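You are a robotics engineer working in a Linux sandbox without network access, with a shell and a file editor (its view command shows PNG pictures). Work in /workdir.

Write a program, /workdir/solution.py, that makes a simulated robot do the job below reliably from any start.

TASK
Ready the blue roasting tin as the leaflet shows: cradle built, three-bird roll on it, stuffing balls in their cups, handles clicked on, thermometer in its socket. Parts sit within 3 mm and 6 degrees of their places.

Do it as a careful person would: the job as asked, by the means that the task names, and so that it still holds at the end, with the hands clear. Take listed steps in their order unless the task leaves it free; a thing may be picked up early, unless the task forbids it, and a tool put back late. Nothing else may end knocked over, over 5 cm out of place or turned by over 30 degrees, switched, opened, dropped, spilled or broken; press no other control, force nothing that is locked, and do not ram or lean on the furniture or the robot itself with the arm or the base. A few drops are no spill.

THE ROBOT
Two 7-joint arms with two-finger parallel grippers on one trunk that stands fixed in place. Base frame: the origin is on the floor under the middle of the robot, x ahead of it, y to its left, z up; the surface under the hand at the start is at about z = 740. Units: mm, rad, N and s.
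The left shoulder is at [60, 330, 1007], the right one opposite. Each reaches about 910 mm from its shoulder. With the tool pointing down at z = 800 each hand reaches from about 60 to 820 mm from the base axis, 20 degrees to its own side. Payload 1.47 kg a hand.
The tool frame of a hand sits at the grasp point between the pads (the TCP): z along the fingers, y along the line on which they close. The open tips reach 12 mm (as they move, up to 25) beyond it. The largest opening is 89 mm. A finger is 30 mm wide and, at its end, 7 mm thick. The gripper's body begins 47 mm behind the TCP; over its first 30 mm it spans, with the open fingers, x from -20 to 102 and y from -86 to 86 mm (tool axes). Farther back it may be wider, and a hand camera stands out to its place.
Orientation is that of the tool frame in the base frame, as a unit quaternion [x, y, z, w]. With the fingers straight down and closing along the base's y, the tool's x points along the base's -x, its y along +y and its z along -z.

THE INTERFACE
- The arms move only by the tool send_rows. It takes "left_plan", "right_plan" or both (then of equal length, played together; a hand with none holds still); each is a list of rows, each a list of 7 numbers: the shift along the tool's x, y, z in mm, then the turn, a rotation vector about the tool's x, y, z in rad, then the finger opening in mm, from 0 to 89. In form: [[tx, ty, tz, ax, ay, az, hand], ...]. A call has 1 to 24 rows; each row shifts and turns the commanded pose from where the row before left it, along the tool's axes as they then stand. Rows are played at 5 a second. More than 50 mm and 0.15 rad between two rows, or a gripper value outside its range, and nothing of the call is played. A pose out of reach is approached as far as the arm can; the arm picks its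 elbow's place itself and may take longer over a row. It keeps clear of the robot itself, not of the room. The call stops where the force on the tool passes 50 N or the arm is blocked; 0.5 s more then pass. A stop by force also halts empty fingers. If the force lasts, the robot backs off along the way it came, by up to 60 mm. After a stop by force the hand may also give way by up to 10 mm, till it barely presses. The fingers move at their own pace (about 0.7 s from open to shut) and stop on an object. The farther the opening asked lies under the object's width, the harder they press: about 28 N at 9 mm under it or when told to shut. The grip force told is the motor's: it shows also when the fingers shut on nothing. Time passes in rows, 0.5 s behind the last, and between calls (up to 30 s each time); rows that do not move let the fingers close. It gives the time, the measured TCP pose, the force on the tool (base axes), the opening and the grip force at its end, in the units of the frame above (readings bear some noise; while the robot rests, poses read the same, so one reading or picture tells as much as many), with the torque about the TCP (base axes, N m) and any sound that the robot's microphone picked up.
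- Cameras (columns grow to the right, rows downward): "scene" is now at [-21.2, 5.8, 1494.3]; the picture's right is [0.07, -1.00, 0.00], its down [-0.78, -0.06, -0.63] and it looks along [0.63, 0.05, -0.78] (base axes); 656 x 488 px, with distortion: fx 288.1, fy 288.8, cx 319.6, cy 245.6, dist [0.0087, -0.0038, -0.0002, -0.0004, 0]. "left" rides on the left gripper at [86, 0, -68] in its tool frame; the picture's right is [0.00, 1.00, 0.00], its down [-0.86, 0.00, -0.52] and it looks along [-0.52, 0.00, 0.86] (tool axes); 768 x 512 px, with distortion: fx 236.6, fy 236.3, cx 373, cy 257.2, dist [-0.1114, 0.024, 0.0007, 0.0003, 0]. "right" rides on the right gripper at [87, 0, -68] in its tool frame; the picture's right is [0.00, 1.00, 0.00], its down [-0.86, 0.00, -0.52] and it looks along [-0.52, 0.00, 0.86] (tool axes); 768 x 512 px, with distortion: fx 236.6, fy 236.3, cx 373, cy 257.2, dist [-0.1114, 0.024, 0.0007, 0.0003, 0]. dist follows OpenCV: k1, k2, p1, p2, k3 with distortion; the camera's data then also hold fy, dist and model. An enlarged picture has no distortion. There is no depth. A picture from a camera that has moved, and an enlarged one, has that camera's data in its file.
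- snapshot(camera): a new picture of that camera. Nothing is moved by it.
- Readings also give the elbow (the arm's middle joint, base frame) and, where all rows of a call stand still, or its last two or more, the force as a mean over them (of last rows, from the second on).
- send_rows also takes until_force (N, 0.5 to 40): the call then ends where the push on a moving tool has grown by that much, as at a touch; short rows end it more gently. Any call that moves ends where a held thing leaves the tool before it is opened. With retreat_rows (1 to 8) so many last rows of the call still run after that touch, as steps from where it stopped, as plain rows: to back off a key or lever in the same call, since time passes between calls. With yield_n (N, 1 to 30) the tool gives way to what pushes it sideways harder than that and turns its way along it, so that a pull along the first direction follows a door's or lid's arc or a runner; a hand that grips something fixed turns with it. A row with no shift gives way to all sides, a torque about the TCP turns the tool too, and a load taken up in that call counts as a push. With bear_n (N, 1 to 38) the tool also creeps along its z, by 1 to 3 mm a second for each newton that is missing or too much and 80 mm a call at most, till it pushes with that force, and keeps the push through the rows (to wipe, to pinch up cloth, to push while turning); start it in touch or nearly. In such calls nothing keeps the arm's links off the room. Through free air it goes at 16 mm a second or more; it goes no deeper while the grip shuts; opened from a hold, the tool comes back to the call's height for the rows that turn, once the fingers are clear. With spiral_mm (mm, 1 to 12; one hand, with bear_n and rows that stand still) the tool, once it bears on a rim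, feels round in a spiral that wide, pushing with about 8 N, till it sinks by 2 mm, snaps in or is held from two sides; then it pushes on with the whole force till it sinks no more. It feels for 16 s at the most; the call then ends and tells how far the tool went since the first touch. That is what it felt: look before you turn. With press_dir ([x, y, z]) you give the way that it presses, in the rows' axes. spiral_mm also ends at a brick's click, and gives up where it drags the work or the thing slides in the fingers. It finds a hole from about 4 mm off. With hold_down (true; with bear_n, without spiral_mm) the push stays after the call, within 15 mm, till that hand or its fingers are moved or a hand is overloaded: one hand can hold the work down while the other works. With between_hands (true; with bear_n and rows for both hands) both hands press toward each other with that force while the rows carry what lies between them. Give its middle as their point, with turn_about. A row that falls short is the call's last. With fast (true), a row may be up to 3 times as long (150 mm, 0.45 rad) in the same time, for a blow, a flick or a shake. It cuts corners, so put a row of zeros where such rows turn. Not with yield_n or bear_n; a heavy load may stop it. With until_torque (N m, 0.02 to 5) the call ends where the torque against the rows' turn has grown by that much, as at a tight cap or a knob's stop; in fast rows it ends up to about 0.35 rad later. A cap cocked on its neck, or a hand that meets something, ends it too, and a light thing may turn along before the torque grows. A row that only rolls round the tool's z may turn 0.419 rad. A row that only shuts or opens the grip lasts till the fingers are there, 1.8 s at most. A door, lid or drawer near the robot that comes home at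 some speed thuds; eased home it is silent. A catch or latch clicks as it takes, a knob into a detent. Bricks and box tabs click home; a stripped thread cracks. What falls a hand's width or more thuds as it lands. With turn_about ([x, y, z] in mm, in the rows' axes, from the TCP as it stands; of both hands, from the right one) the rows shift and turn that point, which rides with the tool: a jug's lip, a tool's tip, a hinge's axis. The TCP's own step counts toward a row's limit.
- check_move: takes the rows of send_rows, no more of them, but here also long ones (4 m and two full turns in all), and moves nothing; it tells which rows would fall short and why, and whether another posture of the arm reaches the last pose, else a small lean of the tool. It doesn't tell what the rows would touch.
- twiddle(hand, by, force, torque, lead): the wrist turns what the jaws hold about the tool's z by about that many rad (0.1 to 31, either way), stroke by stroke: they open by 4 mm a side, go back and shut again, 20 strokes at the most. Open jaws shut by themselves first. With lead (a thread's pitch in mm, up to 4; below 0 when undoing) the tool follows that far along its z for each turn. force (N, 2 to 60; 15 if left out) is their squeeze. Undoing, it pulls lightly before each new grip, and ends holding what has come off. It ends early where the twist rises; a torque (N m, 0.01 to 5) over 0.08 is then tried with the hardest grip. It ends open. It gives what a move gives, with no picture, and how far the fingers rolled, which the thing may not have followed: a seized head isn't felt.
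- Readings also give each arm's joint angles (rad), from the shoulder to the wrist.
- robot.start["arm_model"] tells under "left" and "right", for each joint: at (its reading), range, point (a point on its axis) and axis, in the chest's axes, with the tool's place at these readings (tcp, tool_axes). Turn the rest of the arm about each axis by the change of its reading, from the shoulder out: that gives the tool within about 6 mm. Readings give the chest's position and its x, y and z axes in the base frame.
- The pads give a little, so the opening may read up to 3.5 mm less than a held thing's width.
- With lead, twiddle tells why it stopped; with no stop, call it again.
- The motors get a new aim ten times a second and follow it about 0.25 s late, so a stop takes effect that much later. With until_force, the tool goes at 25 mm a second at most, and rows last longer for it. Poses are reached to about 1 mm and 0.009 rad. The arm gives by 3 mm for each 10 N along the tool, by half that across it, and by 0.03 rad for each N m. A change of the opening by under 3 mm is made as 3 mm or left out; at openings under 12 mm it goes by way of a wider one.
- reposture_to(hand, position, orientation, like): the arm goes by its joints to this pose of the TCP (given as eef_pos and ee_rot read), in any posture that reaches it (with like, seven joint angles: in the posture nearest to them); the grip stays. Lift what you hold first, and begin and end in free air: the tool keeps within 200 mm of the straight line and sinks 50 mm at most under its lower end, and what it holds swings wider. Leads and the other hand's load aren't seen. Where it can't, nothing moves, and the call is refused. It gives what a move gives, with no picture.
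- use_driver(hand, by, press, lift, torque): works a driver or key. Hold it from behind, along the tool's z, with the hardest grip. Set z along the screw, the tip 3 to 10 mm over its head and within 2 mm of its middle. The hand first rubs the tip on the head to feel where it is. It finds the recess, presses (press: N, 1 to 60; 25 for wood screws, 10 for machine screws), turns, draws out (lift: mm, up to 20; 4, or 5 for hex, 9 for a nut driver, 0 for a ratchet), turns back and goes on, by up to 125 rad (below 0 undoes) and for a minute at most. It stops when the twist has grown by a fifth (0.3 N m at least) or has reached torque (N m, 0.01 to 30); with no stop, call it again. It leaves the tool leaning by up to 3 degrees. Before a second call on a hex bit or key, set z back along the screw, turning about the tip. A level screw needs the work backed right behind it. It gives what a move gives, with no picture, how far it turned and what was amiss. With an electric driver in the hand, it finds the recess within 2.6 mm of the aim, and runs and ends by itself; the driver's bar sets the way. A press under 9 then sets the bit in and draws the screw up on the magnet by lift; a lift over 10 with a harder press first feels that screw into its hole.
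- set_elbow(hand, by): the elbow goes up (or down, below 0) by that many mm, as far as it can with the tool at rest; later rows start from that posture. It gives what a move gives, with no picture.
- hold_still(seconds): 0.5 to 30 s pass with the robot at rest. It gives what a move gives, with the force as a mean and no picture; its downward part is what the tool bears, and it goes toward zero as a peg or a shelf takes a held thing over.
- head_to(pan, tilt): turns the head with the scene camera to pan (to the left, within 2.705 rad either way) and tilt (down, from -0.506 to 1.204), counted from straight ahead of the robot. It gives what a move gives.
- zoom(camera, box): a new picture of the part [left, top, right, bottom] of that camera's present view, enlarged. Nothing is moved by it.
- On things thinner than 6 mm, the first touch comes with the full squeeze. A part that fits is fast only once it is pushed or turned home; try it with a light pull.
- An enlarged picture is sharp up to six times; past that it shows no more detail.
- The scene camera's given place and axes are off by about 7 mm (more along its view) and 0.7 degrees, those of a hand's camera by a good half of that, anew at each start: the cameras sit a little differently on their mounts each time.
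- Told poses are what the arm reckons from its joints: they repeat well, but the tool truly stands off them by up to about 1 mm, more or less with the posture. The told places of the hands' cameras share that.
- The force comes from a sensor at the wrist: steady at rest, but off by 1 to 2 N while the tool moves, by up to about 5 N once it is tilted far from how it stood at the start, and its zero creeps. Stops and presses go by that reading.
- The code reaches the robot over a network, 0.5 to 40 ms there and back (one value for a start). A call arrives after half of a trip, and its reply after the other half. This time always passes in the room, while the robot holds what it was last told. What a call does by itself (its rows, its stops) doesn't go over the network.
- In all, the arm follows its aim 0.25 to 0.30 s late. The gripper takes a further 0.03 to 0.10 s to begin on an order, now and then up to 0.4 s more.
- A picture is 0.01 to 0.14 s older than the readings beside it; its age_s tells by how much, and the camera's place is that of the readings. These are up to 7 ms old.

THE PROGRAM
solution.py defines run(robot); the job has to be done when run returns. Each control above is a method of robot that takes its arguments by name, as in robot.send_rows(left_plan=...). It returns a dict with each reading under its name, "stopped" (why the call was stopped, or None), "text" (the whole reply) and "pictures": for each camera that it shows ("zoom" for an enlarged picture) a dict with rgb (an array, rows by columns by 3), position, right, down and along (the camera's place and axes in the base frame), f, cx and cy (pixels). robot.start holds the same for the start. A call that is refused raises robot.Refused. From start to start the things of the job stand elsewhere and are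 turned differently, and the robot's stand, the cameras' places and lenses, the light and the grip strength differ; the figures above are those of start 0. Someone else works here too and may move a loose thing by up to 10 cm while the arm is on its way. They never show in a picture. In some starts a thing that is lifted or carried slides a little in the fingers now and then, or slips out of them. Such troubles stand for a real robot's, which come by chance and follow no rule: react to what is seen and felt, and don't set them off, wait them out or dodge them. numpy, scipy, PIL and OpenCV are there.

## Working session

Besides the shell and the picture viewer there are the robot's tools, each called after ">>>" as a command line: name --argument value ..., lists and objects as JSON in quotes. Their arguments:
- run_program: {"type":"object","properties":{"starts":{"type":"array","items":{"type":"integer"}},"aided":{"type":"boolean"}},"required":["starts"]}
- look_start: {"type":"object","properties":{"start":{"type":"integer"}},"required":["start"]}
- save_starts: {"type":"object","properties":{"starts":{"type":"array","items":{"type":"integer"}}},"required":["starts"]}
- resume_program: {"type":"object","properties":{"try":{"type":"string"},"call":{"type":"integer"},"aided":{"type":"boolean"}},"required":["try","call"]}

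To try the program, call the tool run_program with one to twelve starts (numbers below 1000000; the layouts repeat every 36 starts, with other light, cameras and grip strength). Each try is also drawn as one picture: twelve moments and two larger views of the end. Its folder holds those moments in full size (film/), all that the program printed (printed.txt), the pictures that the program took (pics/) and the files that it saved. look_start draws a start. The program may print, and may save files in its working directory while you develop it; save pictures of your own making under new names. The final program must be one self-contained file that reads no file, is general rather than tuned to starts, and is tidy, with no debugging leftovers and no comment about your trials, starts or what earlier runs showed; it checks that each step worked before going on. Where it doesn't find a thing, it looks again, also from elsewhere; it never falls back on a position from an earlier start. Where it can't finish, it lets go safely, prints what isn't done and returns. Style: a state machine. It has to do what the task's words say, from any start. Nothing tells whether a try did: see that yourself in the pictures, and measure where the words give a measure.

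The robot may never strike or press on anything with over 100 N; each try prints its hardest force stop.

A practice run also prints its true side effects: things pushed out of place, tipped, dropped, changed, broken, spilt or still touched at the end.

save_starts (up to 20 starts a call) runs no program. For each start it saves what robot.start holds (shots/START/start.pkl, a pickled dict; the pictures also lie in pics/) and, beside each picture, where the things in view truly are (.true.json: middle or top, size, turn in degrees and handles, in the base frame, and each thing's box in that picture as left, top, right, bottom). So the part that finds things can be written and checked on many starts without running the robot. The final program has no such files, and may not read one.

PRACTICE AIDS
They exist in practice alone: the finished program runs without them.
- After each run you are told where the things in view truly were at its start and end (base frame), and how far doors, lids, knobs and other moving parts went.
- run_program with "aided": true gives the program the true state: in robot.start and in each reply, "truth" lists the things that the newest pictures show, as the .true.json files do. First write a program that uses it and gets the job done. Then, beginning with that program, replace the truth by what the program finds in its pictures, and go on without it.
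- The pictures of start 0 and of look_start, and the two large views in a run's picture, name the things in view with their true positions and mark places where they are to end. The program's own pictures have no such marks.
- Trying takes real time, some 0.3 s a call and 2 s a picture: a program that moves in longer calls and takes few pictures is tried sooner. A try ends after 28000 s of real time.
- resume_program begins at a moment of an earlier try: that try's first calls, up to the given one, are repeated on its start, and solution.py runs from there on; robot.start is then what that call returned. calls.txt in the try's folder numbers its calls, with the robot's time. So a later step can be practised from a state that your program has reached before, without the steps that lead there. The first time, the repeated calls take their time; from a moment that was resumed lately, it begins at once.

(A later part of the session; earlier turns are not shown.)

```bash
cd /workdir; wc -l src/*.py; cat src/80_job.py
```

```text
    82 src/10_geom.py
    47 src/15_dev.py
   128 src/20_shape.py
   128 src/25_parts.py
   175 src/27_kinds.py
   210 src/30_picture.py
   205 src/35_find.py
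   153 src/40_arm.py
   185 src/50_hand.py
   268 src/60_world.py
   313 src/70_plan.py
   606 src/80_job.py
  2500 total
# ---------------------------------------------------------------- the job

PATIENCE, TOLERANCE = 8, 2.1
PATIENCE = 5  #dev
ROUND_THE_TIN = [(0, 0), (-240, 130), (-240, -130), (0, 280), (0, -280), (170, 130), (170, -130), (-240, 360), (-240, -360)]
PROBES = [(0.0, 0.0)] + [radius * turn(Z, angle)[:2, 0] for radius, step in ((1.6, 60), (3.1, 36))
                         for angle in range(0, 360, step)]


class State(Enum):
    START = auto()
    CALIBRATE = auto()
    SURVEY = auto()
    SEARCH = auto()
    CONFIRM = auto()
    CHOOSE = auto()
    AIM = auto()
    DRAG = auto()
    GRASP = auto()
    LIFT = auto()
    CARRY = auto()
    SEAT = auto()
    RELEASE = auto()
    CLICK = auto()
    CHECK = auto()
    INSPECT = auto()
    RECOVER = auto()
    FINISH = auto()
    DONE = auto()


def round_about(thing, margin):
    """Points that frame a thing in a picture."""
    skin = thing.kind.shape.skin
    return carry(thing.pose, list(itertools.product(*zip(skin.min(0) - margin, skin.max(0) + margin))))


def squared_up(T):
    """The pose (tool frame) of a part, once the pads have centred it and pressed its sides flat against them."""
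    normal = T[:3, np.abs(T[1, :3]).argmax()]
    out = twist([0, 0, 0, *np.degrees(np.cross(normal * np.sign(normal[1]), Y))]) @ T
    out[:3, 3] = T[:3, 3]
    return out


class Job:
    """The state machine. Each state is a method that returns the next state; a Setback leads to RECOVER.

    setbacks, and shifts of parts on the table, are counted since the last part went in. seen is the held part's pose as
    the hand's camera last had it. leads are spots near which a missing part may be, and suspects may be such parts."""

    def __init__(self, robot):
        self.robot = robot
        self.hands = [Hand(robot, "left"), Hand(robot, "right")]
        self.scene = Camera(robot, "scene")
        self.world = World(tuple(self.hands))
        self.move = self.seen = self.trouble = None
        self.calibrated, self.setbacks, self.shifts = False, 0, 0
        self.inspections, self.leads, self.suspects = [], [], []

    def run(self, state=State.START):
        while state is not State.DONE:
            log("==", state.name); checkpoint(self, state)  #dev
            try:
                state = getattr(self, state.name.lower())()
            except Exception as setback:
                if not isinstance(setback, Setback): import traceback; traceback.print_exc()  #dev
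                log("SETBACK", setback); print("setback in", state.name, setback)  #dev
                self.trouble, state = setback, State.FINISH if state is State.RECOVER else State.RECOVER

    # ------------------------------------------------------------ moving and looking

    @property
    def hand(self):
        return self.hands[0]

    def use(self, hand):
        """Makes this the working hand, with the other one out of the way."""
        if hand is not self.hand:
            self.park()
            self.world.move_tin(self.world.tin.pose @ inverse(self.hand.bias) @ hand.bias)
            self.hands.reverse()

    def swing(self, goal):
        if not self.hand.swing_to(goal):
            raise Setback("the arm was stopped on its way")

    def park(self):
        if not self.hand.parked:
            self.travel(self.hand.gate)
            self.swing(self.hand.rest)
            self.hand.parked = True

    def travel(self, goal):
        """Takes the working hand to goal on a clear path, and brings an elbow that has drifted back up."""
        hand, held, clutter = self.hand, self.world.held, self.world.clutter()
        if hand.parked:
            hand.parked = False
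            self.swing(hand.gate)
        if goal is hand.aim:
            return
        legs = plan_path(hand, goal, clutter, carry(held.pose, held.kind.shape.skin[::2]) if held else None)
        if legs is None:
            raise Setback("there is no clear way for the arm")
        for stretch in stretches(legs):
            if not hand.follow(stretch, 160 if held else 220):
                raise Setback("the arm was stopped on its way")
            drift = np.linalg.norm(hand.elbow - posture(hand.side, hand.aim)[1])
            if drift > np.clip(clutter.round_arm(hand.side, hand.aim) - 20, 25, 70):
                hand.swing_to(hand.aim)

    def overview(self):
        self.park()
        pose, pictures = camera_pose(self.scene.lens), []
        for xs, ys in itertools.product(((150, 530), (530, 930)), ((-520, -140), (-140, 240), (240, 640))):
            pictures.append(self.scene.picture(pose, list(itertools.product(xs, ys, (TABLE, TABLE + 40)))))
        return Overview(from_above(pictures, (120, -560), (1000, 700)))

    def beside(self, hover, step):
        """A free pose about step (tool axes) from hover, on either side; hover itself if there is none."""
        hand, clutter = self.hand, self.world.clutter()
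        poses = (raised(hover, up) @ shift(*np.multiply(step, share)) for up in (0, 20) for share in (1, -1, 0.6, -0.6))
        return next((T for T in poses if strain(hand.side, T) < 9 and clutter.round(hand.side, T, hand.opening) > 12),
                    hover)

    def look(self, points, *poses):
        pictures = []
        for T in poses:
            self.travel(T)
            pictures.append(self.hand.picture(points))
        return pictures

    def find_tin_in(self, picture, span):
        T = self.world.fit([picture], self.world.tin, span)
        if T is None:
            raise Setback("the tin isn't where it was")
        return T

    def sight_tin(self, pictures):
        """Blends these pictures into what is known of the tin's pose (if it has moved, they alone count).

        The cameras' poses are then shifted to match, so that the pictures measure against the tin."""
        world = self.world
        T = world.fit(pictures, world.tin, [6, 6, 1, 0.2, 0.2, 2])
        if T is None or support(pictures, TIN.shape, T) < 0.45:
            raise Setback("the tin isn't where it was")
        change = untwist(inverse(world.tin.pose) @ T)
        world.sightings = 1 if np.linalg.norm(change[:2]) > 4 or abs(change[5]) > 1.2 else world.sightings + 1
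        world.move_tin(world.tin.pose @ twist(change * max(1 / world.sightings, 0.4)))
        for picture in pictures:
            picture.pose = world.tin.pose @ inverse(T) @ picture.pose

    # ------------------------------------------------------------ states: getting to know the table

    def start(self):
        for hand in self.hands:
            hand.parked = hand.parked or (hand.swing_to(hand.gate) and hand.swing_to(hand.rest))
        view = self.overview()
        self.world.room.pose = self.world.find_room(view.picture, 170)
        self.world.find_leaflets(view)
        self.world.find_tin(view)
        return State.CALIBRATE

    def calibrate(self):
        """Corrects the mounts of all cameras by their views of the tin, and measures where the side wall stands."""
        world, tin, reckoned = self.world, self.world.tin, {}
        corner = carry(world.room.pose, [(-40, 40, 0), (-40, -400, 0), (550, 40, 0)])
        for hand in world.hands:
            self.use(hand)
            hand.opening, views = 89.0, []
            for distance, twist_by in ((280, 0), (240, 75), (240, -75)):
                T = viewpoint(hand, world.clutter(), tin.pose[:3, 3], distance, twist_by)
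                if T is not None:
                    picture, = self.look(np.r_[round_about(tin, 25), carry(T, FINGERS.points)], T)
                    slide = 18 if views else 48
                    views.append((picture, self.find_tin_in(picture, [slide, slide, 16, 0.7, 0.7, 3])))
                    world.move_tin(views[-1][1])
            if not views:
                raise Setback("the tin is out of reach")
            fingers = finger_views([picture for picture, _ in views])
            hand.camera.mount, off, tip = calibrate(
                (TIN.shape, [20, 20, 0, 0.2, 0.2, 3], [(picture, tin.pose, T) for picture, T in views]),
                (FINGERS, [0.3, 0.3, 0.3, 0, 0, 0], fingers))
            proofs = [support([picture], TIN.shape, tin.pose @ off) for picture, _ in views]
            proofs.append(np.mean([support([picture], FINGERS, tool @ tip) for picture, tool, _ in fingers]))
            log("mount", hand.name, untwist(hand.camera.mount), pv(tin.pose @ off), "tip", tip[:3, 3], np.round(proofs, 2))  #dev
            if min(proofs) < 0.45 or np.linalg.norm(tip[:3, 3]) > 5:
                raise Setback("the views of the tin and of the fingers don't agree")
            world.move_tin(tin.pose @ off)
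            hand.move_tip(tip)
            reckoned[hand] = tin.pose
            if hand.side > 0:
                world.room.pose = world.find_room(*self.look(corner, hand.gate), 45)
        for hand in world.hands:
            hand.bias = inverse(tin.pose) @ reckoned[hand]
        self.park()
        of_tin, of_room = (self.scene.picture(camera_pose(self.scene.lens), points) for points in (round_about(tin, 50), corner))
        self.scene.mount, *_ = calibrate(
            (TIN.shape, [0.3, 0.3, 0.3, 0.05, 0.05, 0.1], [(of_tin, tin.pose, self.find_tin_in(of_tin, [48, 48, 0, 0, 0, 3]))]),
            (ROOM.shape, [1, 1, 0.3, 0, 0, 0.1], [(of_room, world.room.pose, world.find_room(of_room, 45))]))
        log("mount scene", untwist(self.scene.mount))  #dev
        self.calibrated, world.sightings = True, 1
        return State.SURVEY

    def survey(self):
        world, view = self.world, self.overview()
        world.find_leaflets(view)
        world.find_tin(view)
        world.forget_absent(view)
        self.suspects += world.find_parts(view)
        self.leads += list(world.tin.pose[:2, 3] + ROUND_THE_TIN)
        return State.CARRY if world.held else State.CHOOSE

    def look_round(self, point, distance, frame):
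        """Pictures of the points in frame, from several sides of point, with the handiest hand; none if it is out of reach."""
        for hand in sorted(self.hands, key=lambda hand: np.linalg.norm(point - shoulder(hand.side)) - 150 * (hand is self.hand)):
            twists = np.array([65, 0, -65]) + (0, 0, 25, -25)[self.setbacks % 4]
            poses = [viewpoint(hand, self.world.clutter(), point, distance, twist_by) for twist_by in twists]
            poses = [T for T in poses if T is not None]
            if len(poses) > 1:
                self.use(hand)
                hand.opening = 89.0
                return self.look(frame, *poses)
        return []

    @property
    def certainty(self):
        """The proof at which a part that was missing counts as found."""
        return 0.52 - 0.02 * self.setbacks

    def search(self):
        """Looks at the table round the next lead, for all that is missing or has shifted."""
        world, point = self.world, np.r_[self.leads.pop(0)[:2], TABLE]
        pictures = self.look_round(point, 290, point + list(itertools.product((-170, 170), (-170, 170), [0])))
        if pictures:
            log("searching", point, [p.number for p in pictures]); _SEARCHES.append((_plain(self, {}, self.robot), point, [(p.number, p.pose, p.tool, p.fingers) for p in pictures])); pickle.dump(_SEARCHES, open("searches.pkl", "wb"))  #dev
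            world.take_stock(pictures)
            for kind in PARTS:
                self.suspects += world.find_strays(pictures, kind, point, 190, self.certainty + 0.08)
        return State.CHOOSE

    def confirm(self):
        """Takes a close look at what may be a missing part."""
        thing = self.suspects.pop(0)
        point = thing.pose[:3, 3]
        pictures = self.look_round(point, 230, round_about(thing, 35)) if self.world.missing(thing.kind) else []
        if pictures:
            log("searching", point, [p.number for p in pictures], "close", thing.kind.name); _SEARCHES.append((_plain(self, {}, self.robot), point, [(p.number, p.pose, p.tool, p.fingers) for p in pictures])); pickle.dump(_SEARCHES, open("searches.pkl", "wb"))  #dev
            self.world.find_strays(pictures, thing.kind, point, 35, self.certainty)
        return State.CHOOSE

    def choose(self):
        world = self.world
        if self.suspects:
            return State.CONFIRM
        if self.leads and any(map(world.missing, PARTS)):
            return State.SEARCH
        world.adopt()
        place, self.leads = world.due(), []
        stage = place and place.kind
        if stage in (ROLL, HANDLE, None) and stage not in self.inspections:
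            self.inspections.append(stage)
            return State.INSPECT
        if not place:
            return State.FINISH
        things = [thing for thing in world.loose if thing.kind is place.kind]
        if world.missing(place.kind) and not (things and self.setbacks > 1):
            raise Setback(f"a {place.kind.name} is not in sight")
        if self.shifts > PATIENCE:
            raise Setback(f"shifting the {place.kind.name} doesn't bring it within reach")
        astray = [thing for thing in things if world.in_tin(thing.pose[:3, 3])]
        self.move = plan_step(world, self.hands, astray or things, place) or plan_step(world, self.hands, things, place)
        if not self.move:
            self.lose_sight_of((astray or things)[0], "can't be brought to its place")
        log("move", self.move.hand.name, place.kind.name, pv(self.move.pick), "->", pv(self.move.put), self.move.place is not None)  #dev
        return State.AIM

    # ------------------------------------------------------------ states: taking a part

    def lose_sight_of(self, thing, why="isn't where it was"):
        self.world.loose.remove(thing)
        self.world.doubts.append(thing)
        self.leads.append(thing.pose[:3, 3])
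        raise Setback(f"the {thing.kind.name} {why}")

    def aim(self):
        world, thing, hover = self.world, self.move.thing, backed(self.move.pick)
        self.use(self.move.hand)
        self.hand.opening = self.move.opening
        pictures = self.look(round_about(thing, 22), self.beside(hover, thing.kind.sidestep), hover)
        T = world.fit(pictures, thing, level_span(thing.pose, 10, 6, 3, 1), level_span(thing.pose, 6, 4, 6, 8))
        if T is None:
            self.lose_sight_of(thing)
        thing.pose = T
        planned, self.move = self.move, plan_step(world, [self.hand], [thing], world.due())
        if not self.move or (planned.grip and not self.move.grip):
            self.shifts += 1
            return State.CHOOSE
        return State.GRASP if self.move.grip else State.DRAG

    def approach(self):
        """Brings the open fingers to the move's pick pose, with a last look at the part on the way."""
        hand, move, thing = self.hand, self.move, self.move.thing
< truncated lines 318-324 >
...      T = self.world.fit(pictures, thing, level_span(thing.pose, 8, 5))
            if T is None or apart(T, thing.pose)[0] > 4:
                hand.go(backed(move.pick))
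                self.lose_sight_of(thing)
        if hand.feel(move.pick, 15, 4) and hand.pose[2, 3] > move.pick[2, 3] + (1.5 if move.grip else 5.5):
            hand.go(backed(move.pick))
            raise Setback("the fingers met something on their way down")

    def drag(self):
        hand, move = self.hand, self.move
        self.approach()
        for _ in range(6):
            if not hand.feel(raised(move.put, hand.aim[2, 3] - move.put[2, 3]), 25, 14):
                break
        hand.go(backed(hand.aim))
        self.world.loose.remove(move.thing)
        self.leads.append(move.put[:3, 3])
        self.shifts += 1
        return State.SURVEY

    def grasp(self):
        world, hand, move, kind = self.world, self.hand, self.move, self.move.thing.kind
        self.approach()
        if move.grip.sink and not hand.stopped:
            hand.feel(backed(move.pick, -move.grip.sink), 3, 1.5)
        if kind.squeeze:
            hand.pinch(move.grip.width - kind.bite, kind.squeeze)
        else:
            hand.open_to(move.grip.width - kind.bite)
        if not self.gripping():
            hand.open_to(move.opening)
            hand.go(backed(move.pick))
            raise Setback(f"the fingers missed the {kind.name}")
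        world.loose.remove(move.thing)
        world.held = held = Thing(kind, inverse(hand.pose) @ move.pick @ inverse(move.grip.pose))
        log("held", untwist(held.pose @ move.grip.pose))  #dev
        held.pose[1, 3] = inverse(move.grip.pose)[1, 3]
        if kind in (FRAME, HANDLE):
            held.pose = squared_up(held.pose)
        if kind is not BALL:
            self.seen = self.fit_held(self.picture_held(), held.pose, (2.5, 1.5, 2.5), (0.7, 1.5, 0.7))
        return State.LIFT

    def gripping(self):
        """Whether the fingers bear on the part. A light squeeze is noisy, so it is read twice before it counts as none."""
        hand = self.hand
        if hand.squeeze < 0.5:
            hand.play([hand.aim])
        return 2.5 < hand.gap < self.move.grip.width + 3 and hand.squeeze >= 0.5

    def picture_held(self):
        held = self.world.held
        return self.hand.picture(round_about(Thing(held.kind, self.hand.pose @ held.pose), 10))

    def fit_held(self, picture, pose, slides, turns):
        """The held part's pose in the tool frame as the picture has it, within slides and turns (tool axes) of pose."""
        kind, axes = self.world.held.kind, np.abs(pose[:3, :3].T).round(1)
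        T = self.world.fit([picture], Thing(kind.squashed or kind, picture.tool @ pose), np.r_[axes @ slides, axes @ turns])
        if T is not None: log("  in hand", untwist(inverse(picture.tool) @ T @ self.move.grip.pose))  #dev
        return pose if T is None else inverse(picture.tool) @ T

    def has_slid(self):
        """Whether the held part has moved in the fingers since it was last seen; if so, its pose is corrected."""
        held = self.world.held
        if not self.gripping():
            raise Setback(f"the {held.kind.name} has slipped out of the fingers")
        if held.kind is BALL:
            return False
        picture, shape = self.picture_held(), (held.kind.squashed or held.kind).shape
        poses = [self.seen, self.fit_held(picture, self.seen, (5, 0, 5), (0, 5, 0)),
                 self.fit_held(picture, self.seen, (15, 0, 15), (0, 25, 0))]
        proofs = [support([picture], shape, picture.tool @ pose) for pose in poses]
        log("  slid?", np.round(proofs, 2))  #dev
        if max(proofs) < 0.3 and self.move.place:
            raise Setback(f"the {held.kind.name} isn't where it was in the fingers")
        now = poses[np.argmax(proofs - np.array([0, 0.08, 0.13]))]
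        if now is self.seen:
            return False
        log("SLID", untwist(now @ inverse(self.seen))); print("slid", held.kind.name, untwist(now @ inverse(self.seen)).round(1))  #dev
        held.pose, self.seen = now @ inverse(self.seen) @ held.pose, now
        return True

    def lift(self):
        """Lifts the part. One that is caught, or is slipping but still held, is set down again to be taken afresh."""
        hand, held, low = self.hand, self.world.held, self.hand.aim
        if hand.go(raised(low, 50), 60):
            self.has_slid()
            return State.CARRY
        if not self.gripping():
            raise Setback(f"the {held.kind.name} didn't come up")
        print("put back", held.kind.name); log("PUT BACK")  #dev
        hand.feel(low, 15, 2.5)
        held.pose, self.move.place = inverse(hand.pose) @ self.move.thing.pose, None
        return State.RELEASE

    # ------------------------------------------------------------ states: putting it in its place

    def goal_aside(self):
        """Where to lay the held part down on the table, or None. Fingers that reach under it let go of it a little higher."""
        world, move, held = self.world, self.move, self.world.held
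        planned = move.put @ inverse(move.grip.pose)
        others = (rest_spots(world, Thing(held.kind, planned), lay) for lay in held.kind.lays)
        for spots in itertools.chain([[planned] * move.shifts], others):
            goals = [raised(T @ twin, by) for T in spots for twin in held.kind.twins for by in (0, 2.5, 5)]
            goal = plan_put(world, self.hand, move.grip.width, goals) if goals else None
            if goal is not None:
                return goal
        return None

    def carry(self):
        world, hand, move, held = self.world, self.hand, self.move, self.world.held
        seat = None if move.grip.rough else plan_put(world, hand, move.grip.width, seats(world, world.due()))
        aside = self.goal_aside() if seat is None or self.setbacks % 3 == 2 else None
        goal, move.place = (seat, world.due()) if aside is None else (aside, None)
        if goal is None:
            raise Setback(f"there is nowhere to put the {held.kind.name}")
        move.put = goal @ inverse(held.pose)
        self.travel(raised(move.put, 50))
        if move.place:
            on_tin = inverse(world.tin.pose) @ goal
            self.sight_tin([hand.picture(round_about(world.tin, 10))])
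            goal = world.tin.pose @ on_tin
            if held.kind is HANDLE:
                goal = self.over_pegs(goal)
        if self.has_slid():
            return State.CARRY
        move.put = goal @ inverse(held.pose)
        return State.SEAT

    def over_pegs(self, goal):
        """A handle's goal, set over the pegs of its frame as they stand: a frame can lean in its slot."""
        world, hover = self.world, self.hand.aim
        frame = min((part for part in world.placed if part.kind is FRAME), key=lambda part: apart(part.pose, goal)[0])
        pictures = self.look(round_about(frame, 8), self.beside(hover, (0, 45, 0)), self.beside(hover, (0, -45, 0)))
        self.travel(hover)
        T = world.fit(pictures, frame, [2, 2, 2, 0.3, 3, 0.6])
        if T is None:
            raise Setback("a frame isn't in its slot")
        return flat(*carry(T, (0, 0, 87))[:2], goal[2, 3], yaw_of(goal) + wrap(yaw_of(T) - yaw_of(frame.pose)))

    def seat(self):
        hand, move, kind = self.hand, self.move, self.world.held.kind
        if not move.place:
            hand.feel(raised(move.put, 7), 25, 4)
        elif kind is FRAME:
            self.tip_in()
        elif kind in (HANDLE, THERMOMETER):
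            self.enter(raised(move.put, move.place.entry + 3), 9)
        elif kind is BALL:
            if self.enter(raised(move.put, 24), 19):
                hand.feel(raised(move.put, 5), 3, 2)
        else:
            hand.settle(raised(move.put, move.place.entry + 4))
        if not (move.place and kind is HANDLE):
            hand.feel(raised(hand.aim, move.put[2, 3] - hand.aim[2, 3] - 2.5), *{BALL: (3, 2), ROLL: (3, 3)}.get(kind, (5, 5)))
        height = hand.pose[2, 3] - move.put[2, 3]
        log("seat height", height, "error", hand.pose[:2, 3] - move.put[:2, 3])  #dev
        if not self.gripping():
            raise Setback(f"the {kind.name} has slipped out of the fingers")
        if move.place and height > (4 if kind is FRAME else 7):
            raise Setback(f"the {kind.name} doesn't go down into its place")
        if move.place and kind is THERMOMETER:
            deeper = (raised(move.put, -depth) for depth in (18, 12, 6))
            hand.feel(next((T for T in deeper if self.world.clutter().round_hand(T, hand.gap + 6) > 1.5), hand.aim), 8, 4)
        return State.RELEASE

    def enter(self, above, depth):
        """Lowers the held part from above by depth; where it is stopped, tries again to the side. True if it had to."""
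        hand = self.hand
        for probe in PROBES:
            hand.settle(shift(*probe) @ above)
            if not hand.feel(raised(hand.aim, -depth), 3, 5):
                log("entered at", probe)  #dev
                return any(probe)
            hand.go(raised(hand.aim, above[2, 3] - hand.aim[2, 3]), 30)
            if not self.gripping():
                break
        raise Setback(f"the {self.world.held.kind.name} doesn't find its way in")

    def tip_in(self):
        """Enters a frame in its slot: one corner first, along to the slot's end, and then the other corner."""
        hand, held = self.hand, self.world.held
        frame = self.move.put @ held.pose
        end = -np.sign(frame[:3, 1] @ (frame[:3, 3] - shoulder(hand.side)))

        def tool(inset, height, tilt):
            corner = shift(0, end * 57.8)
            return frame @ corner @ shift(0, -end * inset, height) @ turn(X, -end * tilt) @ inverse(held.pose @ corner)

        self.enter(tool(2.5, 23, 3.5), 8.5)
        correction = shift(*(hand.aim[:3, 3] - tool(2.5, 14.5, 3.5)[:3, 3]))
        hand.feel(correction @ tool(-1.5, 14.5, 3.5), 3, 2.5)
        correction = shift(*(hand.aim[:3, 3] - tool(0, 14.5, 3.5)[:3, 3]))
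        hand.feel(correction @ tool(0, 14.5, 0), 6, 6)
        log("tipped in", correction[:3, 3], hand.pose[2, 3] - self.move.put[2, 3])  #dev

    def release(self):
        world, hand, move = self.world, self.hand, self.move
        move.thing.pose, world.held = hand.pose @ world.held.pose, None
        world.loose.append(move.thing)
        hand.open_to(move.grip.width + move.thing.kind.slack)
        hand.go(backed(hand.aim, 25), 40)
        hand.go(backed(hand.aim, 45))
        if move.place:
            return State.CLICK if move.thing.kind is HANDLE else State.CHECK
        self.shifts += 1
        self.setbacks += self.setbacks % 3 == 2
        return State.CHOOSE

    def click(self):
        """Presses a handle home with the shut fingers: at its middle, and if need be toward each end."""
        hand, hover, handle = self.hand, self.hand.aim, self.move.thing
        lowest = carry(hover, (-13 * np.clip(10 * hover[2, 0], -1, 1), 0, fingertips(0)))
        hand.open_to(0)
        for along in (0, 35, -35):
            above = shift(*(carry(handle.pose, (along, 0, 12)) - lowest)) @ hover
            hand.go(above)
            clicked = hand.feel(raised(above, -14), 5, 4) and (hand.snapped or hand.press(32))
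            log("click", clicked, hand.pose[2, 3] - above[2, 3])  #dev
            hand.go(above, 40)
            if clicked:
                break
        hand.opening = self.move.opening
        hand.go(hover)
        handle.pose = raised(handle.pose, -self.move.place.drop)
        if not clicked:
            raise Setback("the handle doesn't click on")
        return State.CHECK

    def check(self):
        hover, place = self.hand.aim, self.move.place
        self.world.install(self.move.thing, place)
        pictures = self.look(round_about(self.world.tin, 10), hover, self.beside(hover, place.kind.sidestep))
        self.sight_tin(pictures)
        if not self.world.verify(pictures, place, TOLERANCE + 0.2 * self.setbacks):
            self.leads.append(self.world.tin.pose[:3, 3])
            raise Setback(f"the {place.kind.name} doesn't sit right")
        self.setbacks = self.shifts = 0
        return State.CHOOSE

    def inspect(self):
        """Another look at the uppermost parts, which only lie in their places and could have been shifted since."""
        world, hand = self.world, self.hand
        poses = (viewpoint(hand, world.clutter(), carry(world.tin.pose, (x, 0, 20)), 250) for x in (-50, 50))
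        pictures = self.look(round_about(world.tin, 10), *(T for T in poses if T is not None))
        if pictures:
            self.sight_tin(pictures)
            bare = any(thing.kind is ROLL and not world.in_tin(thing.pose[:3, 3]) for thing in world.loose)
            topped = any(part.kind is HANDLE for part in world.placed)
            world.verify_shown(pictures, (FRAME, ROD) if bare else (ROLL, BALL), 4.2 if topped else 3.0)
            self.leads.append(world.tin.pose[:3, 3])
        return State.CHOOSE

    # ------------------------------------------------------------ states: trouble, and the end

    def recover(self):
        world, hand = self.world, self.hand
        self.setbacks += 1
        if self.move:
            self.move.hand.failures += [self.move.put] if world.held else [self.move.pick]
        if not hand.parked and hand.aim[2, 3] < TABLE + 150:
            hand.feel(within_reach(hand.side, raised(hand.aim, 40)), 25, 15)
        dropped = world.held and not self.gripping()
        if dropped:
            print("LOST", world.held.kind.name, hand.pose[:3, 3].round(), _CALLS[0]); log("LOST", world.held.kind.name)  #dev
            world.held, self.leads = None, [hand.pose[:3, 3]]
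        if self.setbacks > PATIENCE:
            return State.FINISH
        if not self.calibrated:
            return State.START
        if dropped:
            return State.INSPECT
        return State.CHOOSE if self.leads and not world.held else State.SURVEY

    def finish(self):
        world, hand = self.world, self.hand
        if world.held:
            with suppress(Exception):
                goal = self.goal_aside()
                self.travel(tool_pose((*free_spots(world)[0], 900), 0) if goal is None
                            else raised(goal @ inverse(world.held.pose), 30))
            with suppress(Exception):
                if not hand.parked:
                    hand.feel(raised(hand.aim, TABLE - carry(hand.aim, world.held.skin)[:, 2].min()), 15, 4)
                    hand.open_to(self.move.opening)
                    hand.go(backed(hand.aim))
                    world.held = None
        with suppress(Exception):
            self.park()
        undone = Counter(place.kind.name for place in world.places if not place.part)
        if undone:
            print(f"Stopped because {self.trouble}. Not in place:", ", ".join(f"{n} x {name}" for name, n in undone.items()))
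        return State.DONE


def run(robot):
    Job(robot).run()
```

```bash
cd /workdir; cat src/60_world.py
```

```text
# ---------------------------------------------------------------- what is known about the table

class Setback(Exception):
    """A step didn't work out."""


class World:
    """Poses are in the base frame, but that of the held part is in the tool frame.

    doubts are finds that a close look did not bear out. sightings counts close looks at the tin where it now stands."""

    def __init__(self, hands=()):
        self.hands, self.steps = hands, leaflet_steps()
        self.room = Thing(ROOM, flat(230, 570, TABLE, 0))
        self.tin = self.tray = self.stand = self.held = None
        self.leaflets, self.racks, self.loose, self.doubts = [], {}, [], []
        self.lumps, self.cached, self.sightings = np.zeros((0, 3)), (None, None), 0

    @property
    def places(self):
        return [place for step in self.steps for place in step]

    @property
    def placed(self):
        return [place.part for place in self.places if place.part]

    def due(self):
        """The next place to fill: of the empty ones in the first unfinished step, the hardest to reach."""
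        def distance(place):
            return min(np.linalg.norm((self.tin.pose @ place.pose)[:3, 3] - shoulder(side)) for side in (1, -1))

        empty = ([place for place in step if not place.part] for step in self.steps)
        return max(next(filter(None, empty), []), key=distance, default=None)

    def missing(self, kind):
        return kind.count - sum(thing.kind is kind for thing in (*self.placed, *self.loose, self.held) if thing)

    def mistakes(self):
        return [thing for thing in self.doubts if sum(overlap(thing, other) for other in self.doubts) > 1]

    def things(self, without=None):
        things = self.room, *self.leaflets, *self.racks.values(), self.tin, self.tray, self.stand, *self.placed, *self.loose
        return [thing for thing in things if thing and thing is not without]

    def clutter(self, without=None):
        things = self.things(without)
        state = (len(self.lumps), *(thing.pose.tobytes() for thing in things))
        if state != self.cached[0]:
            self.cached = state, Clutter(np.concatenate([self.lumps] + [thing.skin for thing in things]))
        return self.cached[1]

    def bounds(self):
        """The corners of the part of the table on which the kit may lie."""
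        return self.room.pose[:2, 3] + [10, -980], self.room.pose[:2, 3] + [770, -10]

    def in_tin(self, point):
        return (np.abs(carry(inverse(self.tin.pose), point)[:2]) < (148, 108)).all()

    def floor(self, point):
        on_tray = self.tray and (np.abs(carry(inverse(self.tray.pose), point)[:2]) < 116).all()
        return TABLE + TIN_FLOOR * bool(on_tray or self.in_tin(point))

    def move_tin(self, T):
        self.tin.pose = flat(*T[:2, 3], TABLE, yaw_of(T))
        for place in self.places:
            if place.part:
                place.part.pose = self.tin.pose @ place.pose

    def install(self, thing, place):
        self.loose.remove(thing)
        place.part, thing.pose = thing, self.tin.pose @ place.pose

    def shade(self, pictures, thing):
        """Tells the pictures what may stand between them and the thing."""
        near = [other for other in self.things(thing) if np.linalg.norm(other.pose[:3, 3] - thing.pose[:3, 3]) < 290]
        for picture in pictures:
            picture.screens = [*picture.fingers, *(solid for other in near for solid in other.solids)]
            if self.held and picture.fingers and thing.kind not in (self.held.kind, self.held.kind.squashed):
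                picture.screens += list(self.held.kind.shape.solids_at(picture.tool @ self.held.pose))

    def fit(self, pictures, thing, *spans):
        """The thing's pose by close pictures, or None if they don't bear it out. A later span has to fit clearly better."""
        kind, best, needed = thing.kind, None, thing.kind.proof
        self.shade(pictures, thing)
        for span in spans:
            T, proof = kind.locate(pictures, thing.pose, span)
            log("  fit", kind.name, pv(T), "moved", untwist(inverse(thing.pose) @ T), "proof", proof)  #dev
            _FITS.append((kind.name, [p.number for p in pictures], [p.pose for p in pictures], T, proof))  #dev
            if proof > needed:
                best, needed = T, proof + 0.07
        return best

    def find_room(self, picture, span):
        T, proof = locate([picture], ROOM.shape, self.room.pose, [span, span, 0, 0, 0, 0], 1.0)
        log("room", pv(T), proof)  #dev
        if proof < 0.2:
            raise Setback("the table's edges are not in sight")
        return T

    def find_leaflets(self, view):
        T, proof = locate([view.picture], LEAFLET.shape, self.room.pose @ shift(608, -430), [100, 100, 0, 0, 0, 3], 1.5)
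        log("leaflet", pv(T), proof)  #dev
        if proof < 0.4:
            raise Setback("the leaflet is not in sight")
        self.leaflets = [Thing(LEAFLET, T), Thing(LEAFLET, T @ shift(-12, -715))]

    def find_tin(self, view):
        if self.tin and self.in_view(view, self.tin, 1.5):
            return
        found = view.hunt(TIN, *self.bounds(), wipe=False)
        if not found:
            raise Setback("the tin is not in sight")
        ends, self.sightings = [found[0].pose @ flip for flip in HALF_TURNS], 0
        if self.placed:
            self.move_tin(min(ends, key=lambda T: apart(T, self.tin.pose)[1]))
        else:
            self.tin = Thing(TIN, max(ends, key=lambda T: support([view.picture], TIN.shape, T)))
        log("tin", pv(self.tin.pose))  #dev

    def share_shown(self, pictures, thing):
        """How much of the thing's outline is in these pictures and not hidden by something else."""
        def count(framed):
            return sum(len(picture.outline(thing.kind.shape, thing.pose, framed=framed)[0]) for picture in pictures)

        self.shade(pictures, thing)
        shown = count(True)
        for picture in pictures:
            picture.screens = []
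        return shown / max(count(False), 1)

    def in_view(self, view, thing, share):
        """Whether the view shows the thing about where it is thought to be, with that share of the usual proof."""
        self.shade([view.whole], thing)
        proof = locate([view.whole], thing.kind.shape, thing.pose, level_span(thing.pose, 5, 0), 1.0)[1]
        log("  in view", thing.kind.name, pv(thing.pose), proof)  #dev
        return bool(proof > share * thing.kind.proof)

    def forget_absent(self, view):
        self.loose = [thing for thing in self.loose
                      if self.share_shown([view.whole], thing) < 0.5 or self.in_view(view, thing, 0.7)]

    def hunt(self, view, kind, count=1):
        things = view.hunt(kind, *self.bounds(), count, self.loose + self.mistakes()) if count > 0 else []
        for thing in things:
            height = thing.pose[2, 3] + self.floor(thing.pose[:3, 3]) - TABLE
            thing.pose[:3, 3] = view.picture.at_height(view.picture.project(thing.pose[:3, 3]), height)
            log("  found", kind.name, pv(thing.pose))  #dev
        return things

    def find_parts(self, view):
        """Adds the loose parts that the view shows clearly to those that are known. Returns those that need a close look."""
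        for thing in (*self.leaflets, self.tin, *self.placed, *self.loose):
            view.cover(thing)
        self.tray = self.tray or next(iter(view.hunt(TRAY, *self.bounds(), wipe=False)), None)
        self.stand = self.stand or next(iter(self.hunt(view, STAND)), None)
        if self.stand:
            view.cover(self.stand)
        for kind in (ROLL, BALL, HANDLE):
            self.loose += self.hunt(view, kind, self.missing(kind))
        for kind, rack in RACKS.items():
            for row in self.hunt(view, rack.row, self.missing(kind) // kind.count):
                self.racks[kind] = Thing(rack.kind, row.pose)
                self.loose += [Thing(kind, row.pose @ slot) for slot in rack.slots]
        suspects = [thing for kind in RACKS for thing in self.hunt(view, kind, self.missing(kind))]
        for thing in filter(None, (self.tray, *self.racks.values())):
            view.cover(thing)
        lumps = view.lumps()
        self.lumps = lumps[lumps[:, 0] > self.bounds()[0][0]]
        view.wipe(morph(view.masks["tinted"] | view.masks["brown"], cv2.MORPH_DILATE, 9))
        if self.missing(THERMOMETER):
            suspects += self.hunt(view, THERMOMETER, 2)
            suspects += [Thing(THERMOMETER, self.stand.pose @ IN_STAND)] if self.stand else []
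        return suspects

    def verify(self, pictures, place, tolerance):
        """Measures a part against its place. One that is off counts as loose again, and one that isn't seen as lost.

        A ball gets more leeway: it can't rest just beside the play that its cup allows."""
        thing = place.part
        spans = [[6, 6, 1, 0, 0, 0]] if thing.kind is BALL else [[6, 6, 0, 0, 0, 3], [6, 6, 6, 3, 3, 3]]
        T = self.fit(pictures, thing, *spans)
        log("placed", thing.kind.name, None if T is None else untwist(inverse(thing.pose) @ T))  #dev
        if T is not None:
            miss = np.linalg.norm((T - thing.pose)[:3, 3] * [1, 1, 0.6])
            if miss < tolerance + (thing.kind is BALL) or thing.kind is HANDLE:
                return True
            thing.pose = T
            self.loose.append(thing)
        place.part = None
        return False

    def verify_shown(self, pictures, kinds, tolerance):
        for place in self.places:
            if place.part and place.kind in kinds and self.share_shown(pictures, place.part) > 0.65:
                self.verify(pictures, place, tolerance)

    def adopt(self):
        """Counts loose parts as placed that already sit in a place of the present step."""
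        step = next((step for step in self.steps if not all(place.part for place in step)), [])
        for place, thing in itertools.product(step, self.loose):
            if not place.part and thing.kind is place.kind and thing.kind is not HANDLE and thing in self.loose:
                twins = self.tin.pose @ place.pose @ np.array(place.kind.twins)
                if any(distance < 1.5 and angle < 8 for distance, angle in (apart(T, thing.pose) for T in twins)):
                    self.install(thing, place)

    def take_stock(self, pictures):
        """Checks the known parts against close pictures; those that have gone count as missing."""
        for thing in list(self.loose):
            if self.share_shown(pictures, thing) > 0.65:
                T = self.fit(pictures, thing, level_span(thing.pose, 6, 4, 2, 1), level_span(thing.pose, 14, 9, 3, 3))
                if T is None:
                    self.loose.remove(thing)
                else:
                    thing.pose = T

    def could_lie(self, thing):
        """Whether the thing would rest on the table or on something known, rather than be sunk in or float."""
        lowest, (low, high) = thing.skin[:, 2].min() - TABLE, self.bounds()
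        if (thing.pose[:2, 3] < low - 10).any() or (thing.pose[:2, 3] > high + 10).any():
            return False
        return -4 < lowest < 8 or (lowest > 0 and self.clutter().gap_to(thing.skin) < 6)

    def find_strays(self, pictures, kind, point, reach, certainty):
        """Adds the missing parts of a kind that the pictures show for certain within reach of point. Returns likely ones."""
        while self.missing(kind):
            found = strays(self, pictures, kind, point, reach)
            log("strays", kind.name, [(pv(t.pose), round(float(p), 2)) for t, p in found[:4]])  #dev
            if not found or found[0][1] < certainty:
                return [thing for thing, proof in found[:2] if proof > kind.proof]
            thing = found[0][0]
            _FITS.append((kind.name, [p.number for p in pictures], [p.pose for p in pictures], thing.pose, found[0][1]))  #dev
            self.loose.append(thing)
            self.lumps = self.lumps[cKDTree(thing.skin[:, :2]).query(self.lumps[:, :2])[0] > 25]
        return []


def best_find(finds):
    return max(finds, key=lambda find: find[1])


def strays(world, pictures, kind, point, reach):
    """Things of a kind that would account for what the known things leave unexplained, with their proof, the best first."""
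    known, leads = world.things(), []
    rests = [T for some in kind.rests.values() for T in some] + list(kind.tumbles)
    for picture in pictures:
        picture.screens = [*picture.fingers, *(solid for board in world.leaflets for solid in board.solids)]
        view = Overview(from_above([picture], point - reach - 130, point + reach + 130))
        view.picture.screens = picture.screens
        view.picture = view.picture.without(known)
        for board in world.leaflets:
            view.cover(board)
        leads += view.leads(kind, kind.colour or "edges", rests, point[:2] - reach, point[:2] + reach, True)[:15]
    views, tried, found = [picture.without(known) for picture in pictures], [], []
    for _, T in sorted(leads, key=lambda lead: -lead[0]):
        if len(tried) < 14 and not any(distance < 10 and angle < 15 for distance, angle in (apart(T, S) for S in tried)):
            tried.append(T)
            T, proof = best_find(kind.locate(views, T, level_span(T, *span), 1.0) for span in ((12, 6, 20, 12), (24, 10, 20, 20)))
            if proof > 0.7 * kind.proof:
                found.append(best_find([(T, proof), kind.locate(views, T, level_span(T, 7, 6, 7, 12))]))
    things, others = [], [other for other in world.loose + world.placed if other.kind is kind]
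    for T, proof in sorted(found, key=lambda find: -find[1]):
        thing = Thing(kind, T)
        if world.could_lie(thing) and not any(apart(other.pose, T)[0] < 5 for other in others):
            things.append((thing, proof))
            others.append(thing)
    return things
```

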